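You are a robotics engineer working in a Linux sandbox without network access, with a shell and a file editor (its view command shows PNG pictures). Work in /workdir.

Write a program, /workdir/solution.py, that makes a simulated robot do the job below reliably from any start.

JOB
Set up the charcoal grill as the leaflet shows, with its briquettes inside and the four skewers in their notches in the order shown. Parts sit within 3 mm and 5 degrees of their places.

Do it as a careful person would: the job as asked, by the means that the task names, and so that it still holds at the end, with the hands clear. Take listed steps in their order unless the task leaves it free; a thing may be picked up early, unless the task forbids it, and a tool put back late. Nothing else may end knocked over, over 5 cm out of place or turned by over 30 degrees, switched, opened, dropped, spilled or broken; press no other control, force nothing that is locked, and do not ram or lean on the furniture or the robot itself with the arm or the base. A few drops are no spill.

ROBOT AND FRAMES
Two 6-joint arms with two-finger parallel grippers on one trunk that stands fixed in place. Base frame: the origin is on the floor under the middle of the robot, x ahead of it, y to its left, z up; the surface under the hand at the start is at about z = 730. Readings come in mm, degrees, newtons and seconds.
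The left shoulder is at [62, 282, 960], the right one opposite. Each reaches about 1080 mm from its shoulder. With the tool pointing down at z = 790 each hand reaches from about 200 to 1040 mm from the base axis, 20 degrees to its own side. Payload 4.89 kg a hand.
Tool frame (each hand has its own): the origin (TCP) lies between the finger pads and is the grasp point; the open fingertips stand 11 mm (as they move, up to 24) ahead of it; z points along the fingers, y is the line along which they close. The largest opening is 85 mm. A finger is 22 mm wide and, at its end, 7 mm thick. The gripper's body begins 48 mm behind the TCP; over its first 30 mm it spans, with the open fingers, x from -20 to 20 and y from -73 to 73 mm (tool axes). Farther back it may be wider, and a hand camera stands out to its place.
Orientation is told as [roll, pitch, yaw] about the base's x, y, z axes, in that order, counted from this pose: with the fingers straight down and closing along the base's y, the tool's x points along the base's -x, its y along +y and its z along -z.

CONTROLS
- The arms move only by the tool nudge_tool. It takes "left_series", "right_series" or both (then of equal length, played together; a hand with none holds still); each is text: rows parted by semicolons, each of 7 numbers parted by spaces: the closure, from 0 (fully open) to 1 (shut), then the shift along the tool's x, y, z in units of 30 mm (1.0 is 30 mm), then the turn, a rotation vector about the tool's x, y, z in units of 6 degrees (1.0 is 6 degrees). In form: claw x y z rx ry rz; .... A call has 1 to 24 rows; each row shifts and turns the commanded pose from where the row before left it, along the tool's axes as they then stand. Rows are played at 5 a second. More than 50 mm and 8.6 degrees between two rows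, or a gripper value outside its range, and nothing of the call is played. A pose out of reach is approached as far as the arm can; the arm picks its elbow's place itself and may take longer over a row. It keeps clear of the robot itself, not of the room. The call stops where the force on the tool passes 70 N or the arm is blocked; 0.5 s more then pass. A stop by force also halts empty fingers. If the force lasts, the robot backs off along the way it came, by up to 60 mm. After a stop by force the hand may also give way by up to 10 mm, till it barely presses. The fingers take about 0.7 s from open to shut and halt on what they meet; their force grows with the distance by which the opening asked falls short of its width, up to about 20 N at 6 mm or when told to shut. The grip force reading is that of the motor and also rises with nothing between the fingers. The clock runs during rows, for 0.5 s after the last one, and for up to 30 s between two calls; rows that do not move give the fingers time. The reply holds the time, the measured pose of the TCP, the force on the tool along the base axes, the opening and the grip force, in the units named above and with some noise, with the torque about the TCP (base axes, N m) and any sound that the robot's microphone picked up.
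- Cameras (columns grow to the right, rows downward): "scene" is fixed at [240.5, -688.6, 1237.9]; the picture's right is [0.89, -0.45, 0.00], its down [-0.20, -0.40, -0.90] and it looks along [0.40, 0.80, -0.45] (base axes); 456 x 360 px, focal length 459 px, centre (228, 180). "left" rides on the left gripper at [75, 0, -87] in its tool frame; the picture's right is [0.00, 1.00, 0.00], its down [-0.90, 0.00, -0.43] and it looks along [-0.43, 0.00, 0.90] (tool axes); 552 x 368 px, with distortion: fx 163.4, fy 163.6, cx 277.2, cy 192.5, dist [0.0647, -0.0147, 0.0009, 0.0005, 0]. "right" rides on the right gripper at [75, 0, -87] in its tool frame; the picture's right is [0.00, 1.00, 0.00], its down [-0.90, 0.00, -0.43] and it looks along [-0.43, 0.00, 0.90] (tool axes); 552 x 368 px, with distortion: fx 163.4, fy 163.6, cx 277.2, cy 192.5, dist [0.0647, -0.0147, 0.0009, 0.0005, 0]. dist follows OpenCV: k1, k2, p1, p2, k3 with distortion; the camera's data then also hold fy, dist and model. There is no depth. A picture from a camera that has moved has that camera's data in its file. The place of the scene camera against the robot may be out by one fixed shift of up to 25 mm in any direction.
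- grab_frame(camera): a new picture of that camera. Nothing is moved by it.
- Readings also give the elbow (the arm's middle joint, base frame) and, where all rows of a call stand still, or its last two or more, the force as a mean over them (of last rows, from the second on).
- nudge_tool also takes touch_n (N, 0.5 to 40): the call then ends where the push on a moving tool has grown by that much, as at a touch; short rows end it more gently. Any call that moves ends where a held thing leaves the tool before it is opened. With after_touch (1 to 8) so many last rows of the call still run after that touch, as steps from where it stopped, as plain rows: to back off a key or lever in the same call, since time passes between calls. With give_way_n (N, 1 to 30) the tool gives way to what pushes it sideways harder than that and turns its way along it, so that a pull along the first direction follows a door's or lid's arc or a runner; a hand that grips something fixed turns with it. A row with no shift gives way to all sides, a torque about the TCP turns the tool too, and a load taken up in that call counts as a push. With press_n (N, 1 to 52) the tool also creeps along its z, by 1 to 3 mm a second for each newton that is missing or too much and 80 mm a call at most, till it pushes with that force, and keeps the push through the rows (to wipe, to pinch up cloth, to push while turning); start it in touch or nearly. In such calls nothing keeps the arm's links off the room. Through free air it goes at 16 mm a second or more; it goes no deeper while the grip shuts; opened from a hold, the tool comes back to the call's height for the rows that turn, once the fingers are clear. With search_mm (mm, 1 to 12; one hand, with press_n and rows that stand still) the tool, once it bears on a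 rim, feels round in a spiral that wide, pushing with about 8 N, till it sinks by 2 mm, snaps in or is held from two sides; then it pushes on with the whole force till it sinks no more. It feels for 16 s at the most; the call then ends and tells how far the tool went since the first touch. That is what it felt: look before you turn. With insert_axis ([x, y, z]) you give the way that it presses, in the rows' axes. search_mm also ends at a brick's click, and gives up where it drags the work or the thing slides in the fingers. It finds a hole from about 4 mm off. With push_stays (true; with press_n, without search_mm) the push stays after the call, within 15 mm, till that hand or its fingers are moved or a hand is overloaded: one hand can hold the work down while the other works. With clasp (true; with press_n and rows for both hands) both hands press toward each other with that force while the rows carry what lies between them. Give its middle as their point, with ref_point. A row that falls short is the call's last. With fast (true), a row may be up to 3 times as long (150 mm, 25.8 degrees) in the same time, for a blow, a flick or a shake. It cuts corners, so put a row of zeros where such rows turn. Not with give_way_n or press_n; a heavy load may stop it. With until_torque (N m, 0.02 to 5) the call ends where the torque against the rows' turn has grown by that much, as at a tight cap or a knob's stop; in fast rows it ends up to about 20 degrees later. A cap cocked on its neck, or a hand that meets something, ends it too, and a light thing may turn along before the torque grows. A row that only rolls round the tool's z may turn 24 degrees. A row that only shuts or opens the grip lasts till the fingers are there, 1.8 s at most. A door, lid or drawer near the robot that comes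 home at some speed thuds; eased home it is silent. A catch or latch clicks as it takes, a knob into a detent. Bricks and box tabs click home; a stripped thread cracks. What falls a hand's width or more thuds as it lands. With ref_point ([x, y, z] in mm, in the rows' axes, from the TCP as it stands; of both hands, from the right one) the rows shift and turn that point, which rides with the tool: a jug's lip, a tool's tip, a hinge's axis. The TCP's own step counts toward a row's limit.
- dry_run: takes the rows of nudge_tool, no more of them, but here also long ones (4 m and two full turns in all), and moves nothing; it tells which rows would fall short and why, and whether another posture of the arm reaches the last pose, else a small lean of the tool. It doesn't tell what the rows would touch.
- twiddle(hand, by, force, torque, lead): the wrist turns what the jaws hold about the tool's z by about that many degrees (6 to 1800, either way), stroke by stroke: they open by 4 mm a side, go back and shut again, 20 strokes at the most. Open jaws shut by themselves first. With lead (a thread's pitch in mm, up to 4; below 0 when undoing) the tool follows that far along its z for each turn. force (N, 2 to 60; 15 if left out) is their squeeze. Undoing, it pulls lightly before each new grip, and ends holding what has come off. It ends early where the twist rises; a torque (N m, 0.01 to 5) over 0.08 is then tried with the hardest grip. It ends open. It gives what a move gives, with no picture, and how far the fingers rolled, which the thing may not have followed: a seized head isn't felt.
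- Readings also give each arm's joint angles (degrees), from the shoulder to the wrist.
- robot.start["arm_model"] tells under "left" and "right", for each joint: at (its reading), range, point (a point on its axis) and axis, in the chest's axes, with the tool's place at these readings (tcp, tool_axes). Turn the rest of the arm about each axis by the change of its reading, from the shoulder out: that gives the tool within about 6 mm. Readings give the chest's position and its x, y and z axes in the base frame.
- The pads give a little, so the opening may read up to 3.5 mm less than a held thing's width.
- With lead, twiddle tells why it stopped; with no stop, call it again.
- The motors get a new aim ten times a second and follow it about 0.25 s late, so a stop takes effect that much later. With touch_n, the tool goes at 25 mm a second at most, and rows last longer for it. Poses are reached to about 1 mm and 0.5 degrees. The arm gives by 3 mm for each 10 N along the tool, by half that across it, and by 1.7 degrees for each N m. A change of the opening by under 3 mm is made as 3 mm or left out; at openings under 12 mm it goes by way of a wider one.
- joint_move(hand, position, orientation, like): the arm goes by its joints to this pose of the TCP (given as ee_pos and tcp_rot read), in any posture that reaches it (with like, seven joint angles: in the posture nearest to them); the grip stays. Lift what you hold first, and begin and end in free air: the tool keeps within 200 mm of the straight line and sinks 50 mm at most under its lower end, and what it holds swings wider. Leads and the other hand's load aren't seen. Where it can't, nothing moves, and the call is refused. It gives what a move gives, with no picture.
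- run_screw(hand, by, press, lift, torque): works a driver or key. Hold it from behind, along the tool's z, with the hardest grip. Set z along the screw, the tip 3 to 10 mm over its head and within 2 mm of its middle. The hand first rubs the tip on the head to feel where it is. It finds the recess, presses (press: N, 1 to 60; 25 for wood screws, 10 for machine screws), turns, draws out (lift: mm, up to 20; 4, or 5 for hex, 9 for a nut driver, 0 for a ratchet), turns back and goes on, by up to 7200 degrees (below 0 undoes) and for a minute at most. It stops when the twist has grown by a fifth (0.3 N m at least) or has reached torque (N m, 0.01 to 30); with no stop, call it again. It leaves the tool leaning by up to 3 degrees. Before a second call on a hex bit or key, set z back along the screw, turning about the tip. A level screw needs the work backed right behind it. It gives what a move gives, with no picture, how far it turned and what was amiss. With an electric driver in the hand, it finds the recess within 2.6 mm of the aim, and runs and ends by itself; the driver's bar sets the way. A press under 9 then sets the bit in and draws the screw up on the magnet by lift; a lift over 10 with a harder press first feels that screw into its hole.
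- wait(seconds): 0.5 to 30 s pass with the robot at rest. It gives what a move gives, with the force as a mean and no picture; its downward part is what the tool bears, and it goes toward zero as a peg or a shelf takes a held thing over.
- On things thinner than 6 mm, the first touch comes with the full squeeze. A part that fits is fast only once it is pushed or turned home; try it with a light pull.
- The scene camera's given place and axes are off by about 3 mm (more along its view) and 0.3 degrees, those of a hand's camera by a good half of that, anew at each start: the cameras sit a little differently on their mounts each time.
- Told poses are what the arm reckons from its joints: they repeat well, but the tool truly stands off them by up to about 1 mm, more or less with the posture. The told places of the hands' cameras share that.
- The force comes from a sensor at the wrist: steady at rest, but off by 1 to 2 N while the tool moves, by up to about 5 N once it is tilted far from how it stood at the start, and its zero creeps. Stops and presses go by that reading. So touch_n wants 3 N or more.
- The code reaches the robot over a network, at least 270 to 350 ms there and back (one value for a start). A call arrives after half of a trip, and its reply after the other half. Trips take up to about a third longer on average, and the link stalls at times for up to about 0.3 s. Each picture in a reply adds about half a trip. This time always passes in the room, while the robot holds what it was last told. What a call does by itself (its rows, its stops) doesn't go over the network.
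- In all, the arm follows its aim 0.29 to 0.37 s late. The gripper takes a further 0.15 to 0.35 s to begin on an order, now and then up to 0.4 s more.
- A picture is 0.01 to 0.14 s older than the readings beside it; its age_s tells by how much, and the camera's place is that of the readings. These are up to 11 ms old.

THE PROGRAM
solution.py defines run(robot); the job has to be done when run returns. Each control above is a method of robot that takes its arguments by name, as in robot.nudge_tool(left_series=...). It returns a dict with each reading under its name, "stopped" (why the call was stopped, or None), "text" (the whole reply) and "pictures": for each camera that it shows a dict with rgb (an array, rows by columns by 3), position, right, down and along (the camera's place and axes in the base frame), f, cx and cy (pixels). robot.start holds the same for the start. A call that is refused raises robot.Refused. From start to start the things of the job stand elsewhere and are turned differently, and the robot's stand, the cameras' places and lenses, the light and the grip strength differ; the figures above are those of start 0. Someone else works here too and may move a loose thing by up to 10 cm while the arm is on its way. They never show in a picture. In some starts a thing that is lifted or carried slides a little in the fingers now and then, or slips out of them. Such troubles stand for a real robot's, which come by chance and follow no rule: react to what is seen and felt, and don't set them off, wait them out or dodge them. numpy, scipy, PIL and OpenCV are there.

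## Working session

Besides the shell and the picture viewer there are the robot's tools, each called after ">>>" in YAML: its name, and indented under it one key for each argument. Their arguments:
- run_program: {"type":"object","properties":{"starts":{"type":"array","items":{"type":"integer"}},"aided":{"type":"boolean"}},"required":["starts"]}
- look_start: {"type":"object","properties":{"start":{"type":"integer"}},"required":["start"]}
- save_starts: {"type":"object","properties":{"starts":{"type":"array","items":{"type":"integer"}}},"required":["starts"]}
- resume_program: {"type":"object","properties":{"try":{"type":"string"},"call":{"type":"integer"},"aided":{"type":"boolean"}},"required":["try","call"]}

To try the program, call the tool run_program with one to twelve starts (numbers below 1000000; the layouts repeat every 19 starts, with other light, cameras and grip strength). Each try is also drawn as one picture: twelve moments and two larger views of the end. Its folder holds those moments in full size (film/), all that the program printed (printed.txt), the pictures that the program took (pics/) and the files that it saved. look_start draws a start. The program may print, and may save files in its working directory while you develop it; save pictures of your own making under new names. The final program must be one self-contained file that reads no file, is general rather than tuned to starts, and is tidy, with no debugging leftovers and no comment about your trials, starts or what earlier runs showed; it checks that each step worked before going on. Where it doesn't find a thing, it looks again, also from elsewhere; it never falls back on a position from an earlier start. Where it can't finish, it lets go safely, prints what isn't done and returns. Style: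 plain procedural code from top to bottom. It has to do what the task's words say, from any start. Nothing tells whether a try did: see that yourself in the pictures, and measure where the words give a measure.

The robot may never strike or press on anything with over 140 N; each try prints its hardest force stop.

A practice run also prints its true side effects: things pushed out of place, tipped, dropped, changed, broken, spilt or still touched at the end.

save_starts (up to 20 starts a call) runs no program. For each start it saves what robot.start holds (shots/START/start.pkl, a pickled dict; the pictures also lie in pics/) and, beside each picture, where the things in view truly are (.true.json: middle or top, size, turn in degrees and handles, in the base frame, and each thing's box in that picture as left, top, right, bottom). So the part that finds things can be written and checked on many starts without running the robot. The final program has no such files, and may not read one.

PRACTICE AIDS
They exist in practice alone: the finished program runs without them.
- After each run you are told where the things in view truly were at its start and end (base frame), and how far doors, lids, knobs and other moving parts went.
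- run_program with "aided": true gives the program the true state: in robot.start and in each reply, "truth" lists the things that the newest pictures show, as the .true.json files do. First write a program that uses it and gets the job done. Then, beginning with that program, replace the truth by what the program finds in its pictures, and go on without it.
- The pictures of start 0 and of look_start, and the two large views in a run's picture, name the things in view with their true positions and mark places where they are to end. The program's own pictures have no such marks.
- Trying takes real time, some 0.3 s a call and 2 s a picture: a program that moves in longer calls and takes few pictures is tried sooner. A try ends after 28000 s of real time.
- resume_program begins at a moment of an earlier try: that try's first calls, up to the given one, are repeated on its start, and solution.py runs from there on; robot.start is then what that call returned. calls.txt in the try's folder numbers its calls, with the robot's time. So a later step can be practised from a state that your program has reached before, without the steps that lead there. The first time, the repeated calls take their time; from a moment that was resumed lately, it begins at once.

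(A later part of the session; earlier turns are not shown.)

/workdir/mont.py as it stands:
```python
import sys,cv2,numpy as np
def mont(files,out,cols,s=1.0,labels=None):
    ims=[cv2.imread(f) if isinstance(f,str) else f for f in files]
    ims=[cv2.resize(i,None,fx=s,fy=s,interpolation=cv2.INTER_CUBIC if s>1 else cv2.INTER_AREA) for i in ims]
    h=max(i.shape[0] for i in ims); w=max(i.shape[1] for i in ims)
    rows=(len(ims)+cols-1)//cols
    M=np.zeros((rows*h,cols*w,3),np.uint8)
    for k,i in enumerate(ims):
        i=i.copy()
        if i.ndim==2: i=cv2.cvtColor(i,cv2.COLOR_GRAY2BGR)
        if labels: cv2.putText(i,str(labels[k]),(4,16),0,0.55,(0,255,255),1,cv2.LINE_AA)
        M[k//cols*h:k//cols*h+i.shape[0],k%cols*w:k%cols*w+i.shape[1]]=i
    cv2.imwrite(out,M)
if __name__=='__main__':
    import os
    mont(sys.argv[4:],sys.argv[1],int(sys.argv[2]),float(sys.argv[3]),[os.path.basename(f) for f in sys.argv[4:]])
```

View /workdir/tmp/a.png

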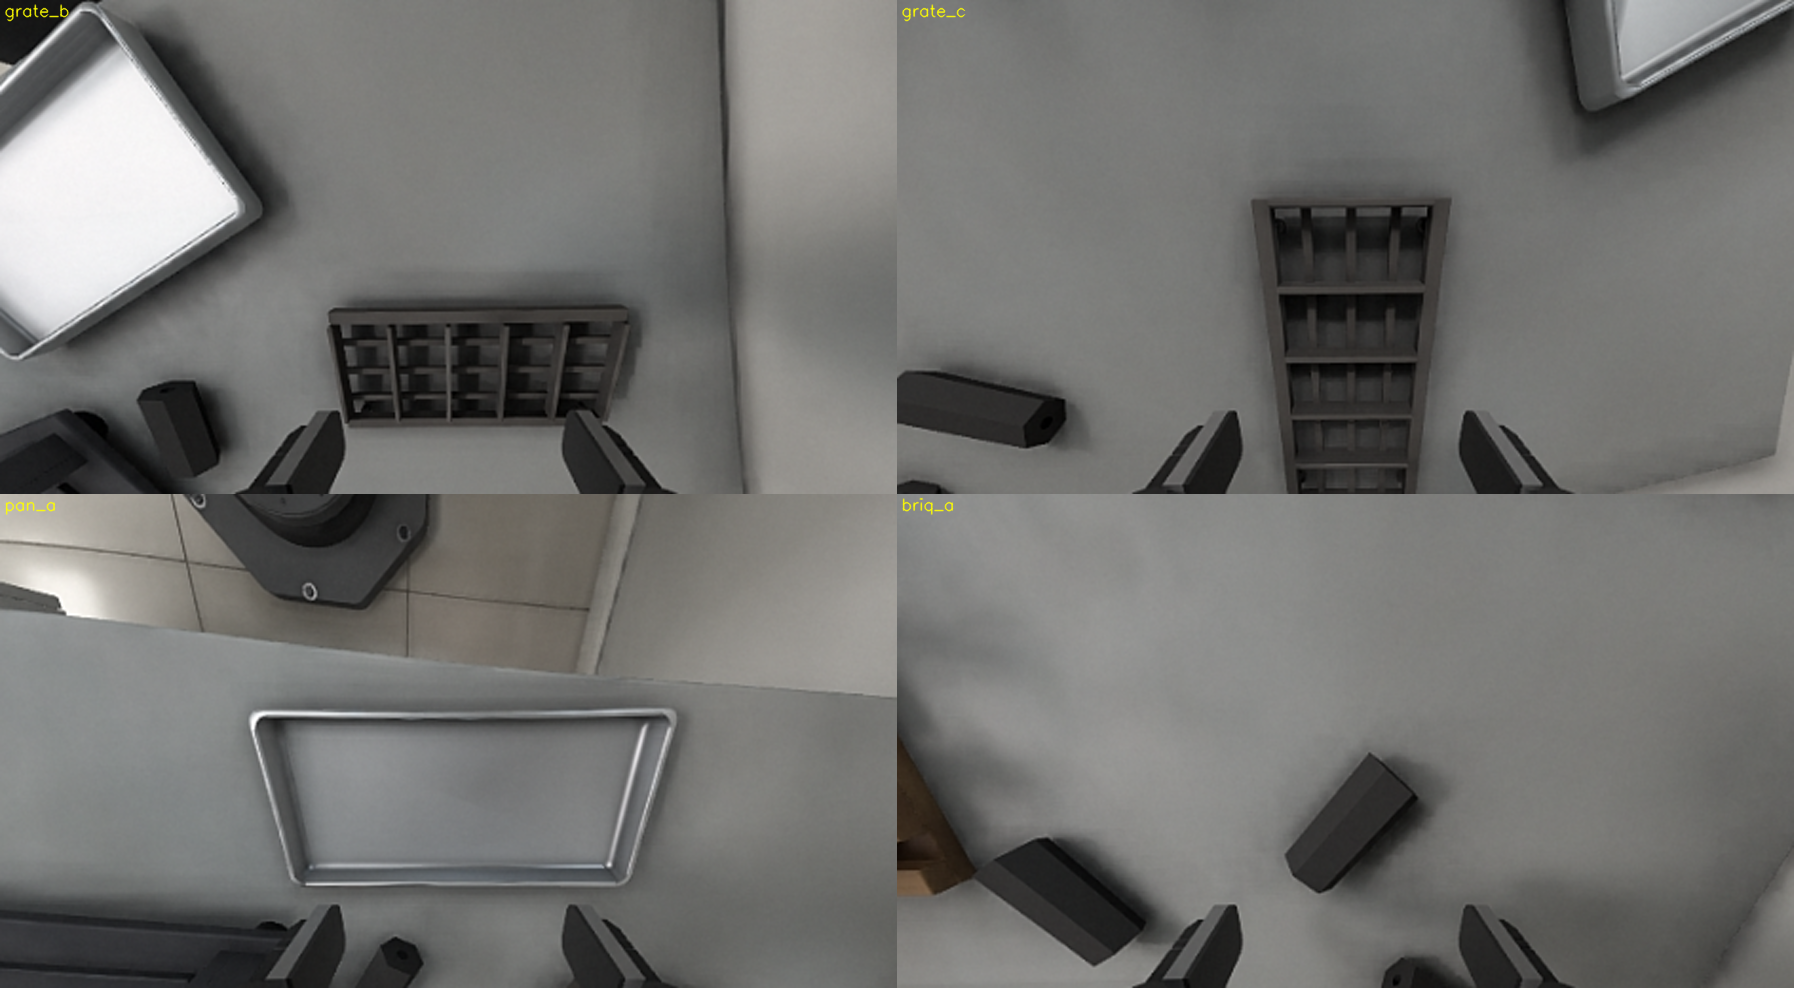

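View /workdir/tmp/b.png

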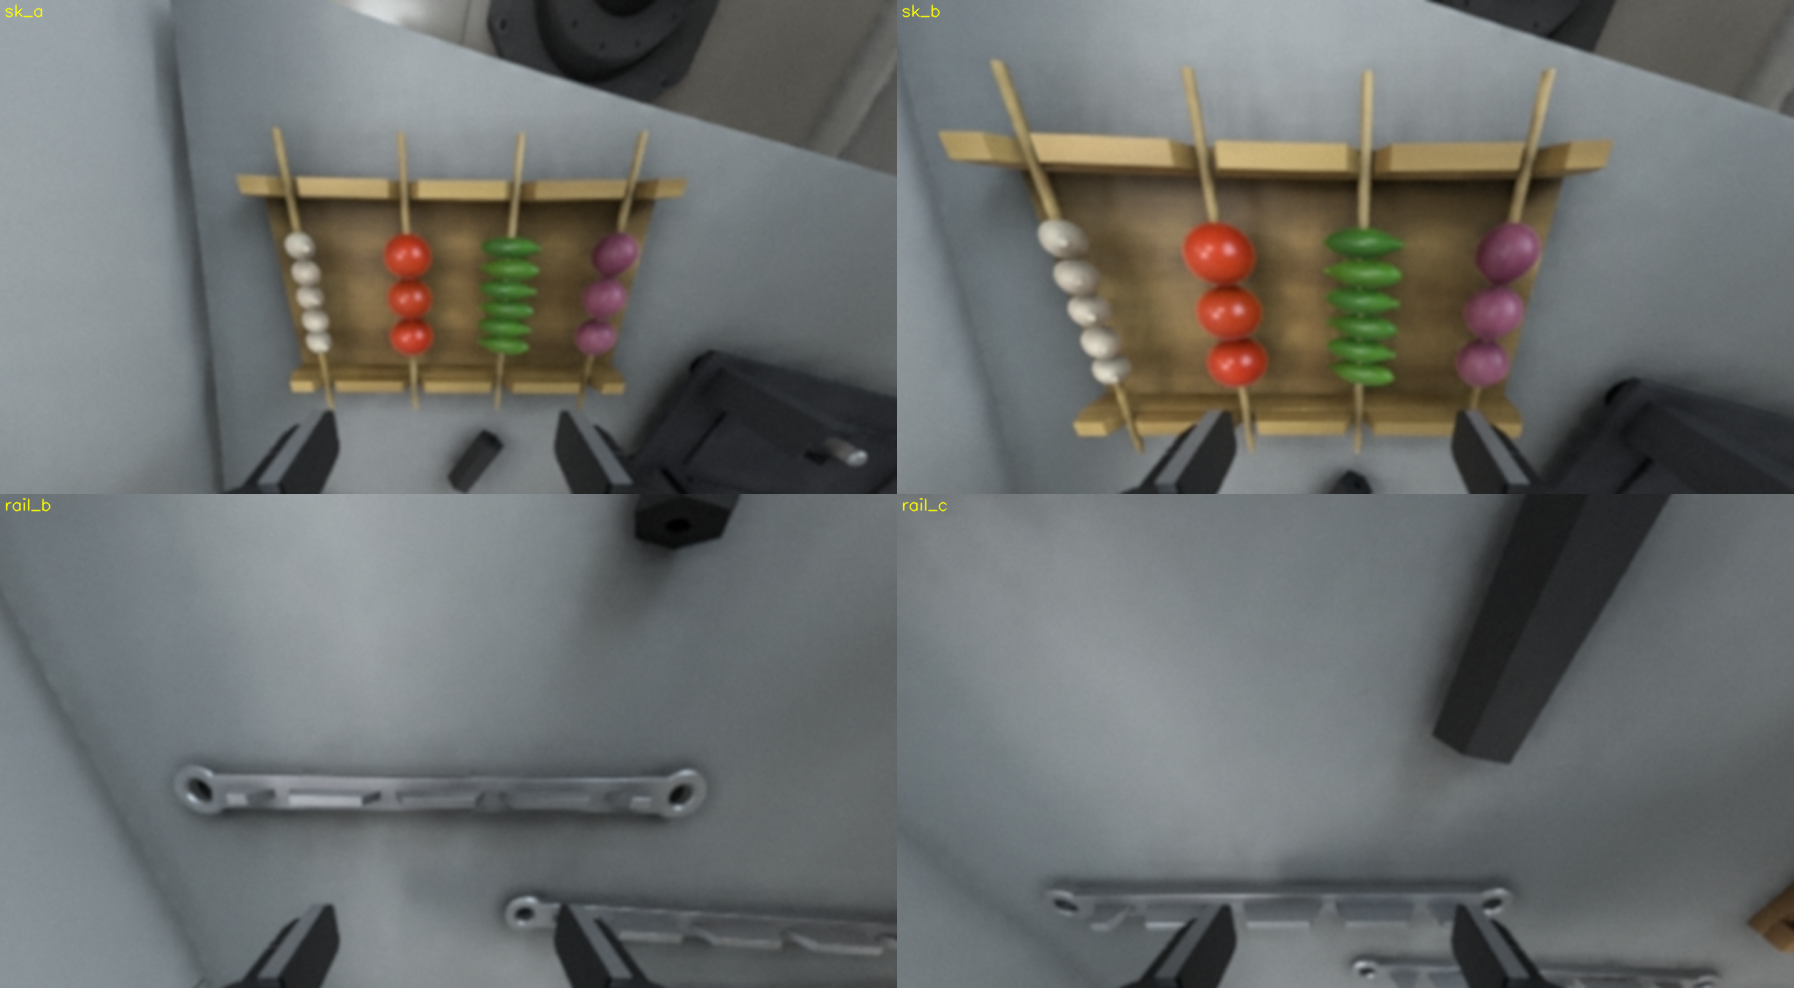

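```bash
cd /workdir; cat > geo.py <<'E'
import numpy as np, cv2, pickle, json
from mont import mont
def axes(p):
    R=np.array([p['right'],p['down'],p['along']],float)
    u,_,v=np.linalg.svd(R); return u@v
def project(p,X):
    X=np.asarray(X,float); c=(X-np.asarray(p['position']))@axes(p).T
    z=np.maximum(c[...,2],1e-3); x=c[...,0]/z; y=c[...,1]/z
    if 'dist' in p:
        k1,k2,p1,p2,k3=p['dist']; r2=x*x+y*y; bad=r2>4.3; s=1+r2*(k1+r2*(k2+r2*k3))
        x,y=x*s+2*p1*x*y+p2*(r2+2*x*x), y*s+p1*(r2+2*y*y)+2*p2*x*y
        x=np.where(bad,99,x)
    return np.stack([p['cx']+p['f']*x,p['cy']+p.get('fy',p['f'])*y],-1)
def rays(p,uv):
    uv=np.asarray(uv,float); xd=(uv[...,0]-p['cx'])/p['f']; yd=(uv[...,1]-p['cy'])/p.get('fy',p['f']); x,y=xd.copy(),yd.copy()
    if 'dist' in p:
        k1,k2,p1,p2,k3=p['dist']
        for i in range(30):
            r2=x*x+y*y; s=1+r2*(k1+r2*(k2+r2*k3))
            x,y=(xd-2*p1*x*y-p2*(r2+2*x*x))/s,(yd-p1*(r2+2*y*y)-2*p2*x*y)/s
    return np.stack([x,y,np.ones_like(x)],-1)@axes(p)
def onz(p,uv,z):
    d=rays(p,uv); o=np.asarray(p['position']); return o+d*((z-o[2])/d[...,2])[...,None]
def ortho(p,z,x0,x1,y0,y1,s=1.0):
    # picture up = +x, left = +y
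    xs=np.arange(x1,x0,-s); ys=np.arange(y1,y0,-s)
    X=np.stack([*np.meshgrid(xs,ys,indexing='ij'),np.full((len(xs),len(ys)),z)],-1)
    uv=project(p,X).astype(np.float32)
    return cv2.remap(p['rgb'][...,::-1].copy(),uv[...,0],uv[...,1],cv2.INTER_CUBIC)
def plane(p,o,ex,ey,a0,a1,b0,b1,s):
    a=np.arange(a0,a1,s); b=np.arange(b1,b0,-s)
    A,B=np.meshgrid(a,b); X=np.asarray(o,float)+A[...,None]*np.asarray(ex)+B[...,None]*np.asarray(ey)
    uv=project(p,X).astype(np.float32)
    return cv2.remap(p['rgb'][...,::-1].copy(),uv[...,0],uv[...,1],cv2.INTER_CUBIC)
def grid(im,a0,a1,b0,b1,s,step,col=(0,255,255)):
    im=im.copy()
    for a in np.arange(np.ceil(a0/step)*step,a1,step):
        u=int(round((a-a0)/s)); cv2.line(im,(u,0),(u,8),col,1); cv2.putText(im,'%g'%a,(u-10,20),0,0.35,col,1,cv2.LINE_AA)
        for b in np.arange(np.ceil(b0/step)*step,b1,step):
            cv2.circle(im,(u,int(round((b1-b)/s))),1,col,-1)
    for b in np.arange(np.ceil(b0/step)*step,b1,step):
        v=int(round((b1-b)/s)); cv2.putText(im,'%g'%b,(0,v+4),0,0.35,col,1,cv2.LINE_AA)
    return im
def start(i): return pickle.load(open(f'/workdir/shots/{i}/start.pkl','rb'))
def truth(i):
    T={}
    for c in ['scene','left','right']:
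        for t in json.load(open(f'/workdir/shots/{i}/pics/000_{c}.true.json'))['things']:
            T[(t['name'],tuple(t['centre']))]=t
    return list(T.values())
def tri(obs):
    A=np.zeros((3,3));b=np.zeros(3)
    for p,uv in obs:
        d=rays(p,uv); d/=np.linalg.norm(d); M=np.eye(3)-np.outer(d,d); A+=M; b+=M@np.asarray(p['position'])
    X=np.linalg.solve(A,b)
    return X,[np.round(project(p,X)-uv,2) for p,uv in obs]
E
python3 - <<'E'
from geo import *
ims=[];lab=[]
for i in [0,11,15]:
    s=start(i)
    for c in ['left','right']:
        im=plane(s['pictures'][c],[0,0,730],[0,-1,0],[1,0,0],-900,600,200,1300,1.7)
        ims.append(grid(im,-900,600,200,1300,1.7,100)); lab.append(f'{i} {c}')
mont(ims,'tmp/a.png',2,1,lab)
E
```

```text
(no output)
```

View /workdir/tmp/a.png

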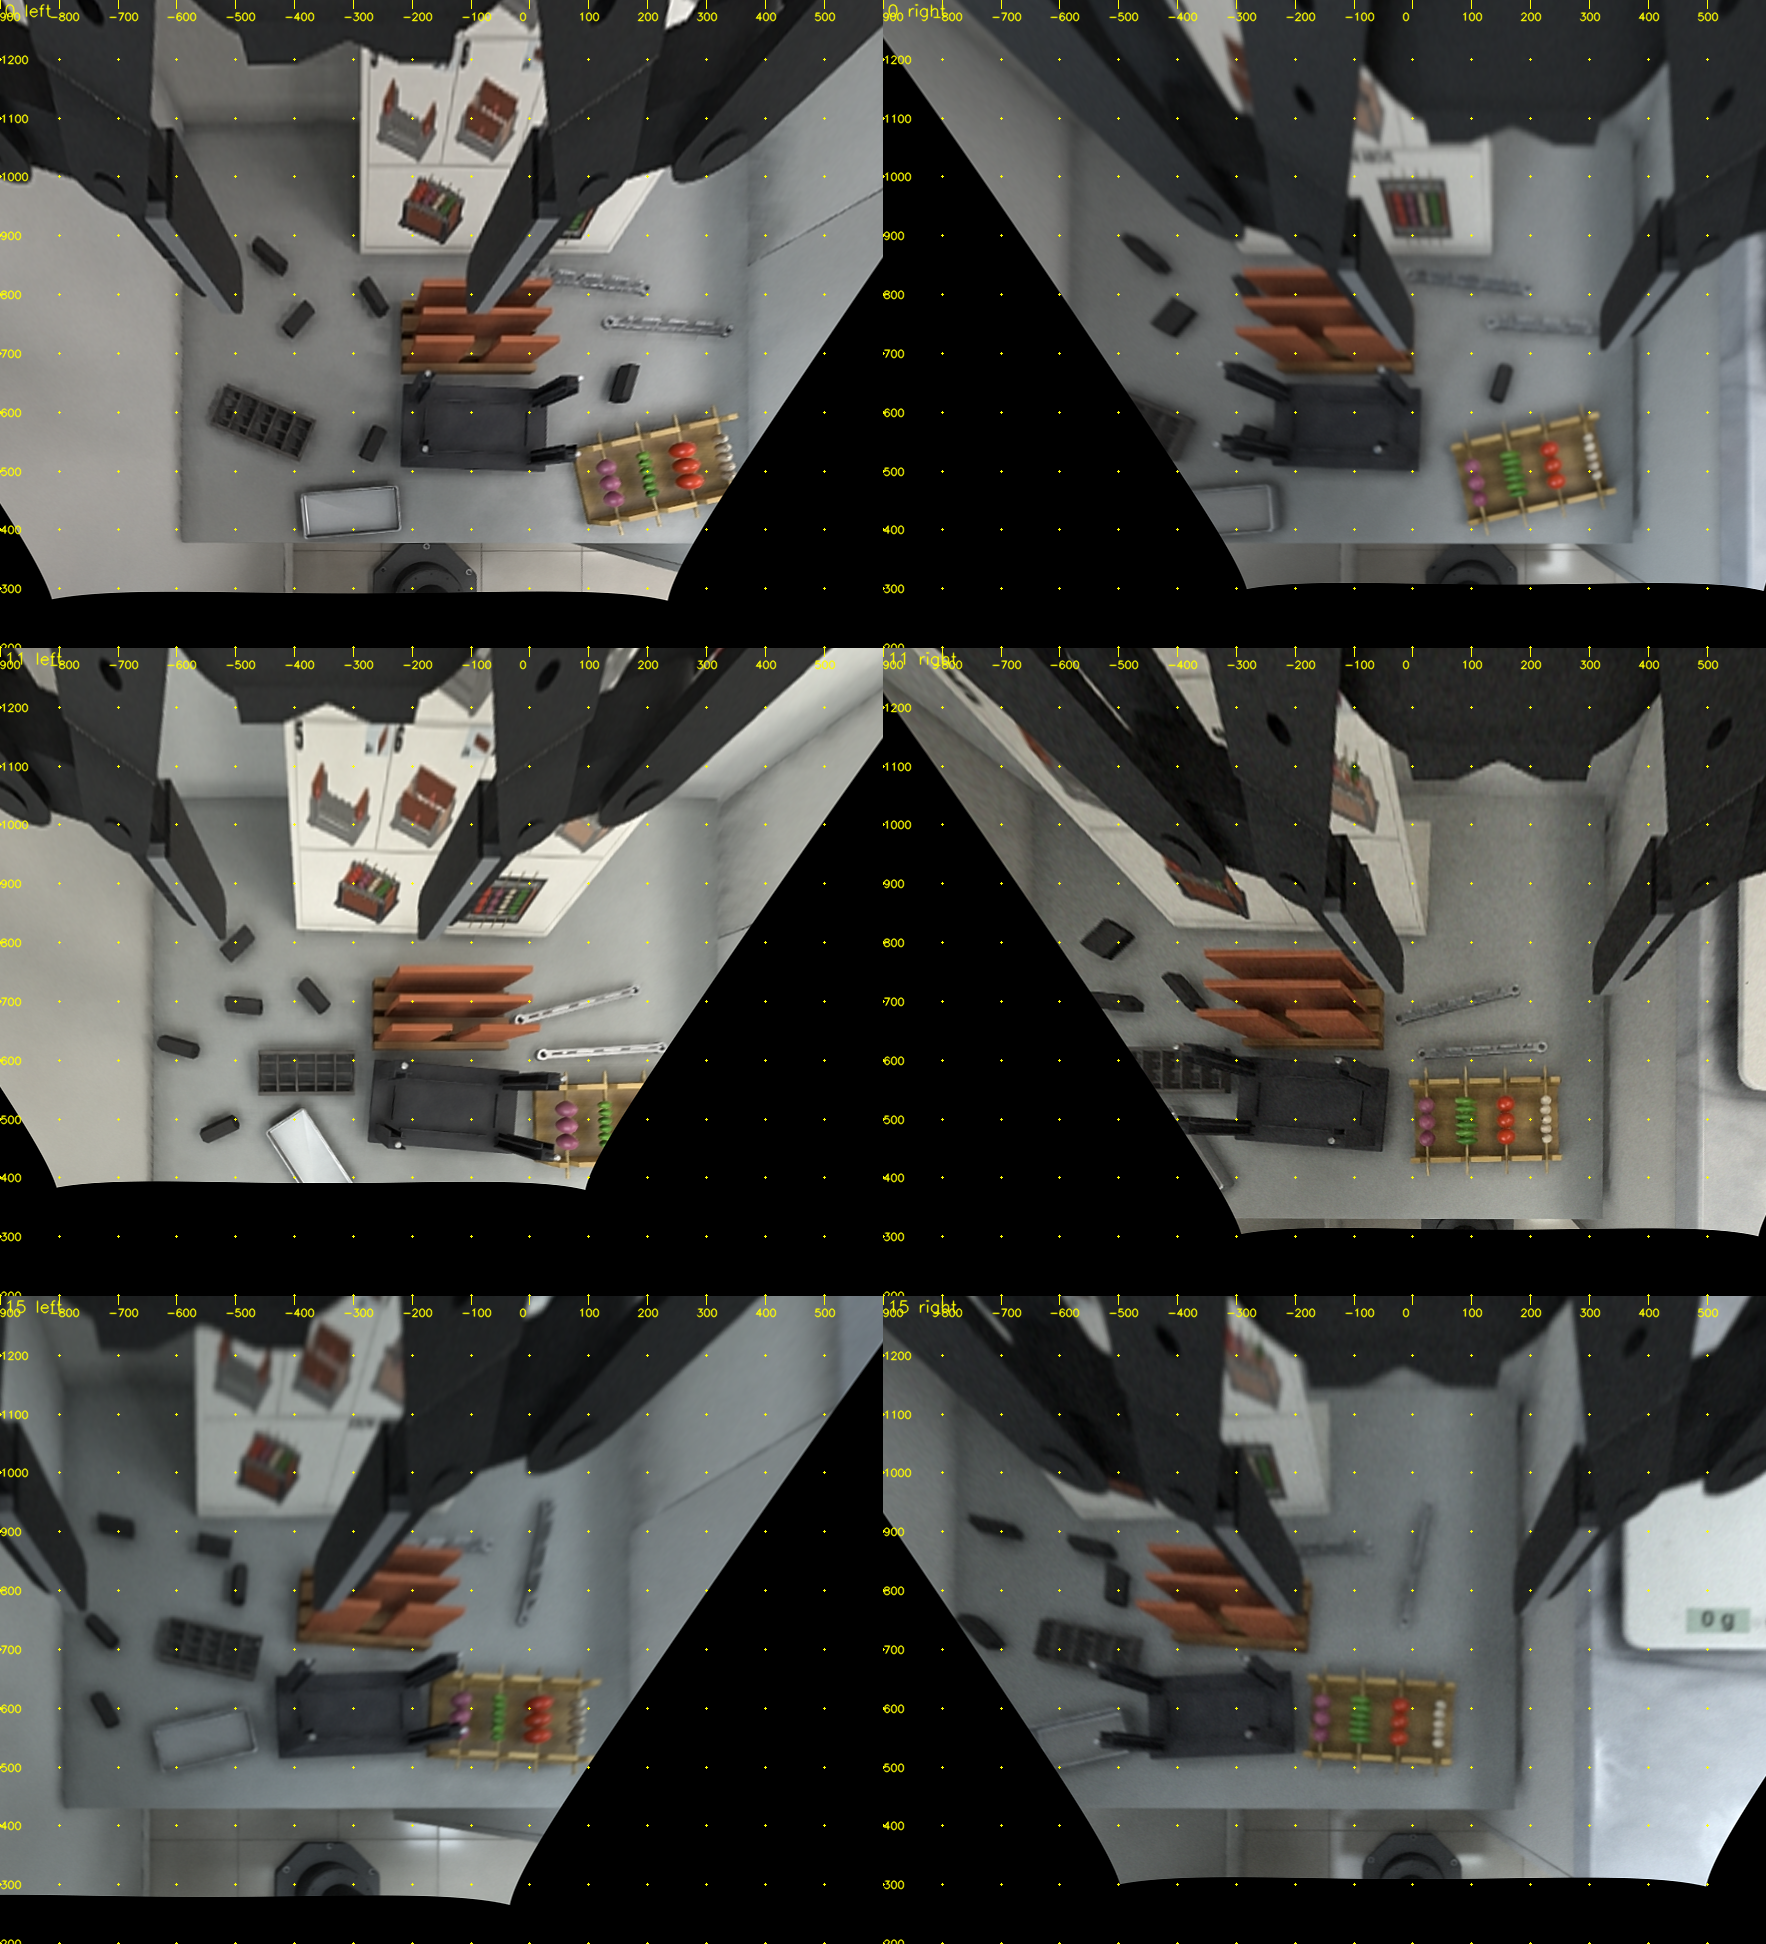

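```bash
cd /workdir; cat > lib0.py <<'E'
import numpy as np, cv2, pickle
from scipy.spatial.transform import Rotation as Rot
R0=np.diag([-1.,1.,-1.])
def rot_of(rpy): return Rot.from_euler('xyz',rpy,degrees=True).as_matrix()@R0
S={}
def note(r):
    S['r']=r
    return r
def pose(h):
    r=S['r']; return np.array(r[h+'_ee_pos'],float), rot_of(r[h+'_tcp_rot'])
def rows_to(p0,R0_,p1,R1,claw,step=40,ang=8):
    rv=Rot.from_matrix(R0_.T@R1).as_rotvec()
    n=int(max(1,np.ceil(np.linalg.norm(p1-p0)/step),np.ceil(np.degrees(np.linalg.norm(rv))/ang)))
    rows=[];R=R0_
    for i in range(n):
        d=R.T@(p1-p0)/n/30
        rows.append([claw,*d,*(np.degrees(rv)/n/6)])
        R=R@Rot.from_rotvec(rv/n).as_matrix()
    return rows
def txt(rows): return '; '.join(' '.join('%.5f'%v for v in r) for r in rows)
def show(h,tag=''):
    r=S['r']; print(tag,h,r[h+'_ee_pos'],r[h+'_tcp_rot'],'F',r[h+'_force'],'T',r[h+'_ft_torque'],'w',r[h+'_grip_width'],r[h+'_grasp_force'],'t',r['time_s'],r['stopped'])
def move(robot,h,p,rpy,claw=0,step=40,still=2,**kw):
    p0,Ra=S.get(h) or pose(h)
    rows=rows_to(p0,Ra,np.array(p,float),rot_of(rpy),claw,step)+[[claw,0,0,0,0,0,0]]*still
    S[h]=(np.array(p,float),rot_of(rpy))
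    for i in range(0,len(rows),24):
        r=note(robot.nudge_tool(**{h+'_series':txt(rows[i:i+24])},**kw))
        if r['stopped']: S[h]=None; break
    show(h,'move %s %s ->'%(np.round(p,1),np.round(rpy,1)))
    return r
def snap(robot,h,name):
    r=robot.grab_frame(camera=h)
    pic=r['pictures'][h]
    pickle.dump((pic,{k:v for k,v in S['r'].items() if k!='pictures'},r.get('truth')),open(name+'.pkl','wb'))
    cv2.imwrite(name+'.png',pic['rgb'][...,::-1])
    return r
def cam_to(robot,h,c,rpy,claw=0):
    R=rot_of(rpy)
    return move(robot,h,np.array(c)-R@np.array([75,0,-87]),rpy,claw)
E
cat lib0.py > solution.py; cat >> solution.py <<'E'
def run(robot):
    note(robot.start)
    L='left'
    move(robot,'right',[450,-330,1100],[0,0,0])
    move(robot,L,[560,157,950],[0,0,0],still=0)
    for i in range(4):
        note(robot.wait(seconds=0.5)); show(L)
    C=np.array([522,157.]); a=np.radians(-95); ex=np.array([np.cos(a),np.sin(a)]); ey=np.array([-ex[1],ex[0]])
    def B(u,v,z): return [*(C+u*ex+v*ey),z]
    k=0
    for yaw in [-140,-95,-50,-5,40,85,130,160]:
        move(robot,L,B(0,0,880),[0,0,yaw]); snap(robot,L,'b%d'%k); k+=1
    for yaw,pitch in [(85,25),(-5,25),(-5,-15)]:
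        move(robot,L,B(0,0,920),[0,pitch,yaw]); snap(robot,L,'b%d'%k); k+=1
    # close on posts, fingers inside the base
    cam_to(robot,L,B(-100,-50,960),[0,0,-5])
    cam_to(robot,L,B(-100,-50,960),[0,0,-65])
    for j,(u,v,z) in enumerate([(-95,-45,880),(-100,-50,875),(-80,-30,875),(-70,-50,875)]):
        cam_to(robot,L,B(u,v,z),[0,0,-65]); snap(robot,L,'p%d'%j)
    cam_to(robot,L,B(-70,-50,960),[0,0,-65])
    # side views from the robot's side
    move(robot,L,B(0,-60,930),[0,0,-5])
    cam_to(robot,L,B(0,-200,900),[0,-35,-5]); snap(robot,L,'s0')
    cam_to(robot,L,B(0,-190,800),[0,-35,-5]); snap(robot,L,'s1')
    cam_to(robot,L,B(-30,-160,790),[0,-35,-5]); snap(robot,L,'s2')
    cam_to(robot,L,B(0,-200,950),[0,-35,-5])
    # grate
    cam_to(robot,L,[578,381,1000],[0,0,0])
    for j,(x,y,z,yaw,pitch) in enumerate([(578,381,860,0,0),(520,381,850,0,0),(460,390,800,0,-25),(578,381,865,90,0),(578,440,865,-90,0)]):
        cam_to(robot,L,[x,y,z+100],[0,0,yaw])
        cam_to(robot,L,[x,y,z],[0,pitch,yaw]); snap(robot,L,'g%d'%j)
        cam_to(robot,L,[x,y,z+100],[0,0,yaw])
    # pan
    for j,(x,y,z,yaw,pitch) in enumerate([(434,373,865,-57,0),(434,373,865,33,0),(380,373,865,0,0)]):
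        cam_to(robot,L,[x,y,z+100],[0,0,yaw])
        cam_to(robot,L,[x,y,z],[0,pitch,yaw]); snap(robot,L,'n%d'%j)
        cam_to(robot,L,[x,y,z+100],[0,0,yaw])
    # rails
    move(robot,L,[600,-100,950],[0,0,0])
    for j,(x,y,z,yaw,pitch) in enumerate([(615,-117,860,4,0),(580,-117,850,4,0),(615,-60,850,4,0),(615,-170,850,4,0),(560,-117,830,4,-20),(493,-95,880,1,0),(440,-95,880,1,0),(493,-160,880,1,0)]):
        cam_to(robot,L,[x,y,z+30],[0,0,yaw])
        cam_to(robot,L,[x,y,z],[0,pitch,yaw]); snap(robot,L,'r%d'%j)
        cam_to(robot,L,[x,y,z+30],[0,0,yaw])
    move(robot,L,[600,-100,950],[0,0,0])
    move(robot,L,[700,160,950],[0,0,0])
    move(robot,L,[740,160,850],[0,0,0]); snap(robot,L,'w0')
    move(robot,L,[740,160,900],[0,0,0])
    move(robot,L,[770,130,900],[0,-20,0]); snap(robot,L,'l0')
    move(robot,L,[790,90,850],[0,-20,0]); snap(robot,L,'l1')
    move(robot,L,[770,130,900],[0,-20,0])
    move(robot,L,[500,300,1000],[0,0,0])
    H='right'
    move(robot,H,[500,-300,1150],[0,-30,-30]); snap(robot,H,'c0')
    move(robot,H,[700,-250,1100],[0,-30,-40]); snap(robot,H,'c1')
    move(robot,H,[600,-100,1100],[0,-60,-10]); snap(robot,H,'c2')
    move(robot,H,[600,-200,1150],[0,-60,0]); snap(robot,H,'c3')
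    move(robot,H,[600,-300,1100],[0,0,0]); snap(robot,H,'c4')
E
```

```text
(no output)
```

>>> run_program:
  starts: [11]
  aided: true

```text
start 11: the program ran to its end; ended at 218 s after 135 calls; force stops 0; side effects: none; picture: runs/004_start11/film.png
truly, at the start (base frame, mm): grill base middle [522.0, 157.0, 781.0], turned -95.0 degrees; ash pan middle [434.0, 373.0, 739.0], turned 33.0 degrees; fire grate middle [578.0, 381.0, 740.0], turned -90.0 degrees; charcoal briquette middle [690.0, 484.0, 742.0], turned -6.0 degrees; charcoal briquette middle [705.0, 368.0, 742.0], turned -50.0 degrees; charcoal briquette middle [485.0, 524.0, 742.0], turned -155.0 degrees; charcoal briquette middle [621.0, 592.0, 742.0], turned 165.0 degrees; charcoal briquette middle [791.0, 495.0, 742.0], turned -136.0 degrees; long clay wall middle [675.0, 160.0, 773.0], turned -90.0 degrees; short clay wall middle [635.0, 220.0, 773.0], turned -90.0 degrees; long clay wall middle [715.0, 160.0, 773.0], turned -90.0 degrees; short clay wall middle [635.0, 100.0, 773.0], turned -90.0 degrees; notched rail middle [615.0, -117.0, 739.0], turned -86.0 degrees; notched rail middle [693.0, -75.0, 739.0], turned -75.0 degrees; tomato skewer middle [497.0, -157.0, 758.0], turned -89.0 degrees; shallot skewer middle [494.0, -33.0, 758.0], turned -89.0 degrees
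truly, at the end (base frame, mm): grill base middle [523.0, 157.0, 781.0], turned -95.0 degrees; ash pan middle [434.0, 373.0, 739.0], turned 33.0 degrees; fire grate middle [578.0, 380.0, 740.0], turned -90.0 degrees; charcoal briquette middle [690.0, 484.0, 742.0], turned -6.0 degrees; charcoal briquette middle [705.0, 368.0, 742.0], turned -50.0 degrees; charcoal briquette middle [485.0, 524.0, 742.0], turned -155.0 degrees; charcoal briquette middle [621.0, 592.0, 742.0], turned 165.0 degrees; charcoal briquette middle [791.0, 495.0, 742.0], turned -136.0 degrees; long clay wall middle [675.0, 160.0, 773.0], turned -90.0 degrees; short clay wall middle [635.0, 220.0, 773.0], turned -90.0 degrees; long clay wall middle [715.0, 160.0, 773.0], turned -90.0 degrees; short clay wall middle [635.0, 100.0, 773.0], turned -90.0 degrees; notched rail middle [615.0, -117.0, 739.0], turned -86.0 degrees; notched rail middle [687.0, -136.0, 739.0], turned -75.0 degrees; tomato skewer middle [497.0, -157.0, 758.0], turned -89.0 degrees; shallot skewer middle [494.0, -33.0, 758.0], turned -89.0 degrees
 -93.7 823. ] [0 0 1] -> left [515.0, -93.5, 821.5] [-0.1, -0.2, 0.9] F [0.2, -1.0, -1.0] T [0.14, 0.06, -0.02] w 85.2 0.0 t 179.3 None
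move [ 568.  -158.7  823. ] [0 0 1] -> left [567.2, -158.8, 822.4] [-0.1, -0.2, 0.8] F [0.6, -0.4, -0.5] T [0.05, 0.1, -0.02] w 85.2 0.0 t 181.2 None
move [ 568.  -158.7  793. ] [0 0 1] -> left [567.3, -158.9, 792.0] [-0.1, -0.2, 0.9] F [0.5, -0.5, 0.0] T [0.07, 0.08, 0.0] w 85.2 0.0 t 182.8 None
move [ 568.  -158.7  823. ] [0 0 1] -> left [567.5, -158.8, 822.4] [-0.1, -0.2, 0.9] F [0.2, -0.9, -0.8] T [0.12, 0.04, -0.01] w 85.2 0.0 t 184.8 None
move [ 600 -100  950] [0 0 0] -> left [599.8, -100.1, 948.8] [-0.1, 0.1, -0.1] F [-0.3, -1.1, -0.9] T [0.17, -0.02, 0.0] w 85.2 0.0 t 186.9 None
move [700 160 950] [0 0 0] -> left [700.4, 159.4, 948.5] [-0.1, 0.1, -0.1] F [-0.1, -0.2, 0.2] T [0.03, -0.03, -0.01] w 85.2 0.1 t 189.7 None
move [740 160 850] [0 0 0] -> left [740.1, 159.4, 848.9] [-0.1, 0.1, -0.1] F [-0.1, -0.3, -0.2] T [0.03, -0.01, 0.01] w 85.2 0.0 t 191.6 None
move [740 160 900] [0 0 0] -> left [740.5, 159.3, 899.3] [-0.1, 0.1, -0.1] F [-0.1, -0.5, -0.8] T [0.06, 0.0, -0.01] w 85.2 0.1 t 193.8 None
move [770 130 900] [  0 -20   0] -> left [770.3, 129.2, 898.5] [0.1, -20.0, -0.2] F [0.3, -0.1, -0.7] T [0.01, 0.07, 0.01] w 85.2 0.1 t 195.8 None
move [790  90 850] [  0 -20   0] -> left [789.9, 88.5, 848.6] [0.1, -20.0, -0.2] F [0.5, 0.1, 0.0] T [-0.04, 0.12, 0.0] w 85.2 0.1 t 197.9 None
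move [770 130 900] [  0 -20   0] -> left [769.9, 129.5, 899.0] [0.1, -20.0, -0.2] F [1.0, 0.0, -0.9] T [-0.03, 0.14, 0.0] w 85.2 0.0 t 200.2 None
move [ 500  300 1000] [0 0 0] -> left [500.3, 299.5, 998.2] [0.0, -0.3, -0.3] F [0.5, 0.1, -0.3] T [-0.03, 0.08, -0.01] w 85.2 0.0 t 203.3 None
move [ 500 -300 1150] [  0 -30 -30] -> right [499.8, -299.7, 1150.2] [-0.1, -30.0, -29.8] F [-1.6, -0.4, -0.4] T [0.01, -0.19, 0.1] w 85.2 0.2 t 205.8 None
move [ 700 -250 1100] [  0 -30 -40] -> right [699.2, -249.2, 1099.4] [0.2, -29.9, -40.1] F [-0.9, -1.6, 0.5] T [0.18, -0.06, 0.14] w 85.2 0.0 t 208.8 None
move [ 600 -100 1100] [  0 -60 -10] -> right [599.2, -100.1, 1100.3] [0.4, -59.9, -10.3] F [-2.2, -2.5, -0.4] T [0.13, -0.18, 0.41] w 85.2 0.0 t 211.8 None
move [ 600 -200 1150] [  0 -60   0] -> right [598.7, -200.0, 1149.9] [0.2, -60.1, 0.0] F [-2.4, -1.1, -0.6] T [0.04, -0.22, 0.2] w 85.2 0.1 t 214.2 None
move [ 600 -300 1100] [0 0 0] -> right [599.2, -300.1, 1100.3] [-0.1, 0.1, 0.2] F [0.1, -0.2, 0.6] T [0.06, 0.02, 0.01] w 85.2 0.1 t 217.6 None
```

```bash
cd /workdir; head -26 runs/004_start11/printed.txt | cut -c1-170; grep -v None runs/004_start11/printed.txt | cut -c1-250;  python3 - <<'E'
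from mont import *
R='runs/004_start11/'
n=['p0','p1','p2','p3','s1','s2']
ims=[cv2.imread(R+k+'.png')[0:260,40:512] for k in n]
ims=[(255*(i/255.)**0.6).astype(np.uint8) for i in ims]
mont(ims,'tmp/a.png',2,1.8,n)
E
```

```text
move [ 450 -330 1100] [0 0 0] -> right [449.8, -329.7, 1099.6] [0.0, 0.0, 0.0] F [-0.1, 0.4, -0.4] T [-0.05, 0.0, 0.0] w 85.2 0.2 t 2.4 None
move [560 157 950] [0 0 0] -> left [559.5, 157.0, 949.7] [0.1, 0.0, 0.0] F [0.6, -0.6, -0.3] T [0.08, 0.09, -0.01] w 85.2 0.1 t 4.6 None
 left [559.7, 157.5, 950.0] [0.0, 0.0, 0.0] F [1.0, -0.2, -0.4] T [0.04, 0.14, -0.01] w 85.2 0.2 t 5.9 None
 left [559.7, 157.5, 950.0] [0.0, 0.0, 0.0] F [0.8, -0.7, -0.4] T [0.1, 0.1, -0.01] w 85.2 0.0 t 7.2 None
 left [559.7, 157.5, 950.0] [0.0, 0.0, 0.0] F [0.7, -0.6, 0.0] T [0.1, 0.1, -0.01] w 85.2 0.1 t 8.4 None
 left [559.7, 157.5, 950.0] [0.0, 0.0, 0.0] F [0.6, -0.4, -0.6] T [0.05, 0.09, -0.01] w 85.2 0.1 t 9.8 None
move [522. 157. 880.] [   0    0 -140] -> left [522.3, 157.7, 879.7] [0.0, -0.1, -139.9] F [0.9, -0.5, 0.1] T [0.07, 0.13, 0.0] w 85.2 0.0 t 14.7 None
move [522. 157. 880.] [  0   0 -95] -> left [522.2, 157.7, 879.7] [0.0, -0.1, -95.1] F [1.0, -1.1, -0.2] T [0.15, 0.14, 0.0] w 85.2 0.0 t 17.7 None
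move [522. 157. 880.] [  0   0 -50] -> left [522.1, 157.7, 879.7] [0.0, -0.1, -50.3] F [0.6, -0.2, 0.3] T [0.04, 0.09, -0.01] w 85.2 0.0 t 20.7 None
move [522. 157. 880.] [ 0  0 -5] -> left [522.1, 157.6, 879.7] [0.0, -0.1, -5.2] F [0.7, 0.0, 0.1] T [0.0, 0.1, 0.0] w 85.2 0.0 t 23.7 None
move [522. 157. 880.] [ 0  0 40] -> left [522.2, 157.6, 879.8] [0.1, -0.1, 39.9] F [0.8, 0.1, -0.2] T [-0.03, 0.12, -0.01] w 85.2 0.1 t 26.7 None
move [522. 157. 880.] [ 0  0 85] -> left [522.4, 157.5, 880.0] [0.1, -0.2, 84.7] F [0.5, -0.2, -0.3] T [0.02, 0.06, -0.01] w 85.2 0.0 t 29.7 None
move [522. 157. 880.] [  0   0 130] -> left [522.5, 157.4, 879.6] [0.1, -0.2, 129.9] F [0.5, -0.7, -0.5] T [0.08, 0.07, -0.01] w 85.2 0.0 t 32.7 None
move [522. 157. 880.] [  0   0 160] -> left [522.5, 157.3, 879.6] [0.1, -0.2, 160.0] F [0.0, -0.2, 0.1] T [0.04, -0.02, 0.0] w 85.2 0.1 t 35.3 None
move [522. 157. 920.] [ 0 25 85] -> left [522.5, 157.5, 919.9] [-0.1, 25.0, 85.1] F [0.1, -0.3, -0.8] T [-0.05, 0.01, -0.01] w 85.2 0.2 t 39.1 None
move [522. 157. 920.] [ 0 25 -5] -> left [522.4, 157.1, 919.7] [-0.2, 25.1, -5.1] F [-0.6, -0.8, -0.1] T [0.11, -0.11, -0.07] w 85.2 0.1 t 43.3 None
move [522. 157. 920.] [  0 -15  -5] -> left [522.2, 157.7, 919.9] [0.1, -15.1, -5.1] F [0.8, -0.3, -0.3] T [0.02, 0.13, 0.01] w 85.2 0.1 t 46.1 None
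move [555.6 254.4 873. ] [ 0  0 -5] -> left [556.0, 254.7, 872.8] [-0.2, -0.1, -5.1] F [0.4, -1.0, -0.6] T [0.13, 0.05, -0.01] w 85.2 0.0 t 48.5 None
move [512.6 193.  873. ] [  0   0 -65] -> left [512.8, 193.1, 872.5] [0.1, 0.0, -65.2] F [0.7, 0.0, 0.1] T [0.01, 0.1, 0.0] w 85.2 0.2 t 51.4 None
move [517.1 187.6 793. ] [  0   0 -65] -> left [517.2, 187.4, 793.0] [0.1, 0.0, -65.1] F [0.4, 0.2, 1.0] T [-0.03, 0.06, 0.0] w 85.2 0.2 t 53.4 None
move [512.6 193.  788. ] [  0   0 -65] -> left [512.9, 193.1, 787.7] [0.1, 0.0, -65.1] F [0.6, -0.3, -0.4] T [0.04, 0.08, 0.0] w 85.2 0.1 t 55.4 None
move [530.8 171.3 788. ] [  0   0 -65] -> left [531.2, 171.7, 787.8] [0.1, 0.0, -65.1] F [0.0, 0.4, -0.4] T [-0.06, 0.01, -0.03] w 85.2 0.2 t 57.4 None
move [510.  163.1 788. ] [  0   0 -65] -> left [510.0, 163.2, 787.9] [0.1, 0.0, -65.1] F [0.8, 0.5, 0.1] T [-0.09, 0.13, -0.01] w 85.2 0.0 t 59.4 None
move [510.  163.1 873. ] [  0   0 -65] -> left [510.3, 162.9, 872.5] [0.1, 0.0, -65.1] F [0.3, -0.7, -0.3] T [0.11, 0.04, -0.02] w 85.2 0.0 t 61.8 None
move [462.2 162.2 930. ] [ 0  0 -5] -> left [462.6, 162.7, 928.8] [0.0, -0.2, -5.1] F [0.4, -1.1, -0.9] T [0.17, 0.07, -0.01] w 85.2 0.1 t 64.7 None
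move [433.7 164.7 871.8] [  0 -35  -5] -> left [433.9, 165.1, 870.8] [-0.1, -35.1, -5.2] F [1.2, -0.2, 0.4] T [0.0, 0.23, 0.03] w 85.2 0.1 t 67.1 None
```

View /workdir/tmp/a.png

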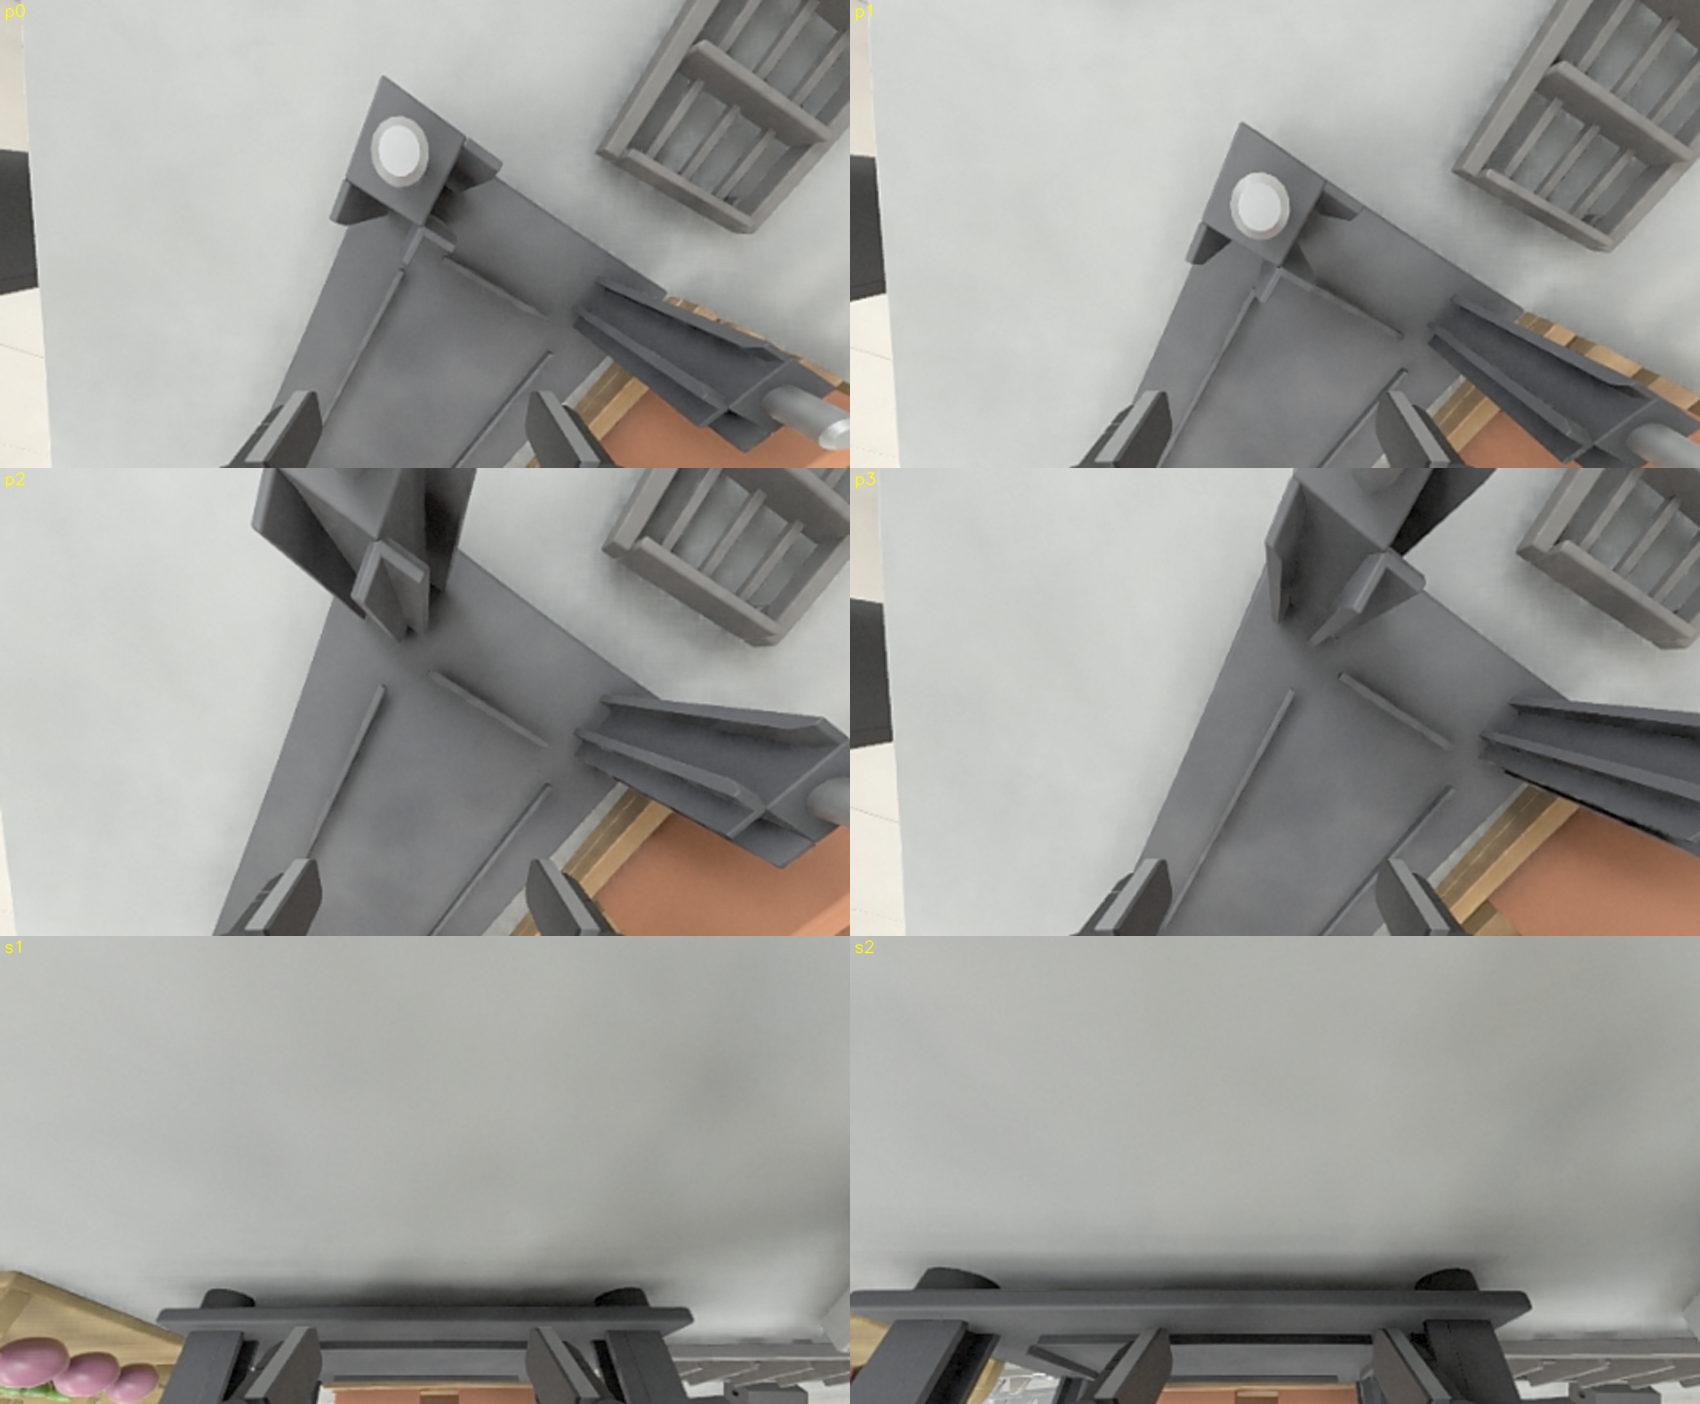

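```bash
cd /workdir; cat > fit0.py <<'E'
import numpy as np, cv2, pickle
from scipy.spatial import ConvexHull
from scipy.spatial.transform import Rotation as Rot
from scipy.optimize import least_squares
from scipy import ndimage as ndi
from geo import *
R0=np.diag([-1.,1.,-1.])
def rot_of(rpy): return Rot.from_euler('xyz',rpy,degrees=True).as_matrix()@R0
def load(f):
    p,r,t=pickle.load(open(f+'.pkl','rb')); return p
def corr(p,c):
    # c: camera-frame shift (3) and turn (3, degrees)
    q=dict(p); A=axes(p); q['position']=np.asarray(p['position'])+np.asarray(c[:3])@A
    A2=Rot.from_rotvec(np.radians(c[3:])).as_matrix().T@A
    q['right'],q['down'],q['along']=A2
    return q
def frame(x,y,yaw):
    a=np.radians(yaw); return np.array([x,y,0.]),np.array([np.cos(a),np.sin(a),0]),np.array([-np.sin(a),np.cos(a),0])
def bright(im,g=0.6): return (255*(im/255.)**g).astype(np.uint8)
E
python3 - <<'E'
from fit0 import *
R='runs/004_start11/'
o,ex,ey=frame(522.5,157,-95)
ims=[]
for k in ['b1','b3','b5','b9']:
    p=load(R+k)
    ims.append(grid(bright(plane(p,o+[0,0,833],ex,ey,-130,130,-80,80,0.3)),-130,130,-80,80,0.3,20))
mont(ims,'tmp/a.png',2,1)
E
```

```text
(no output)
```

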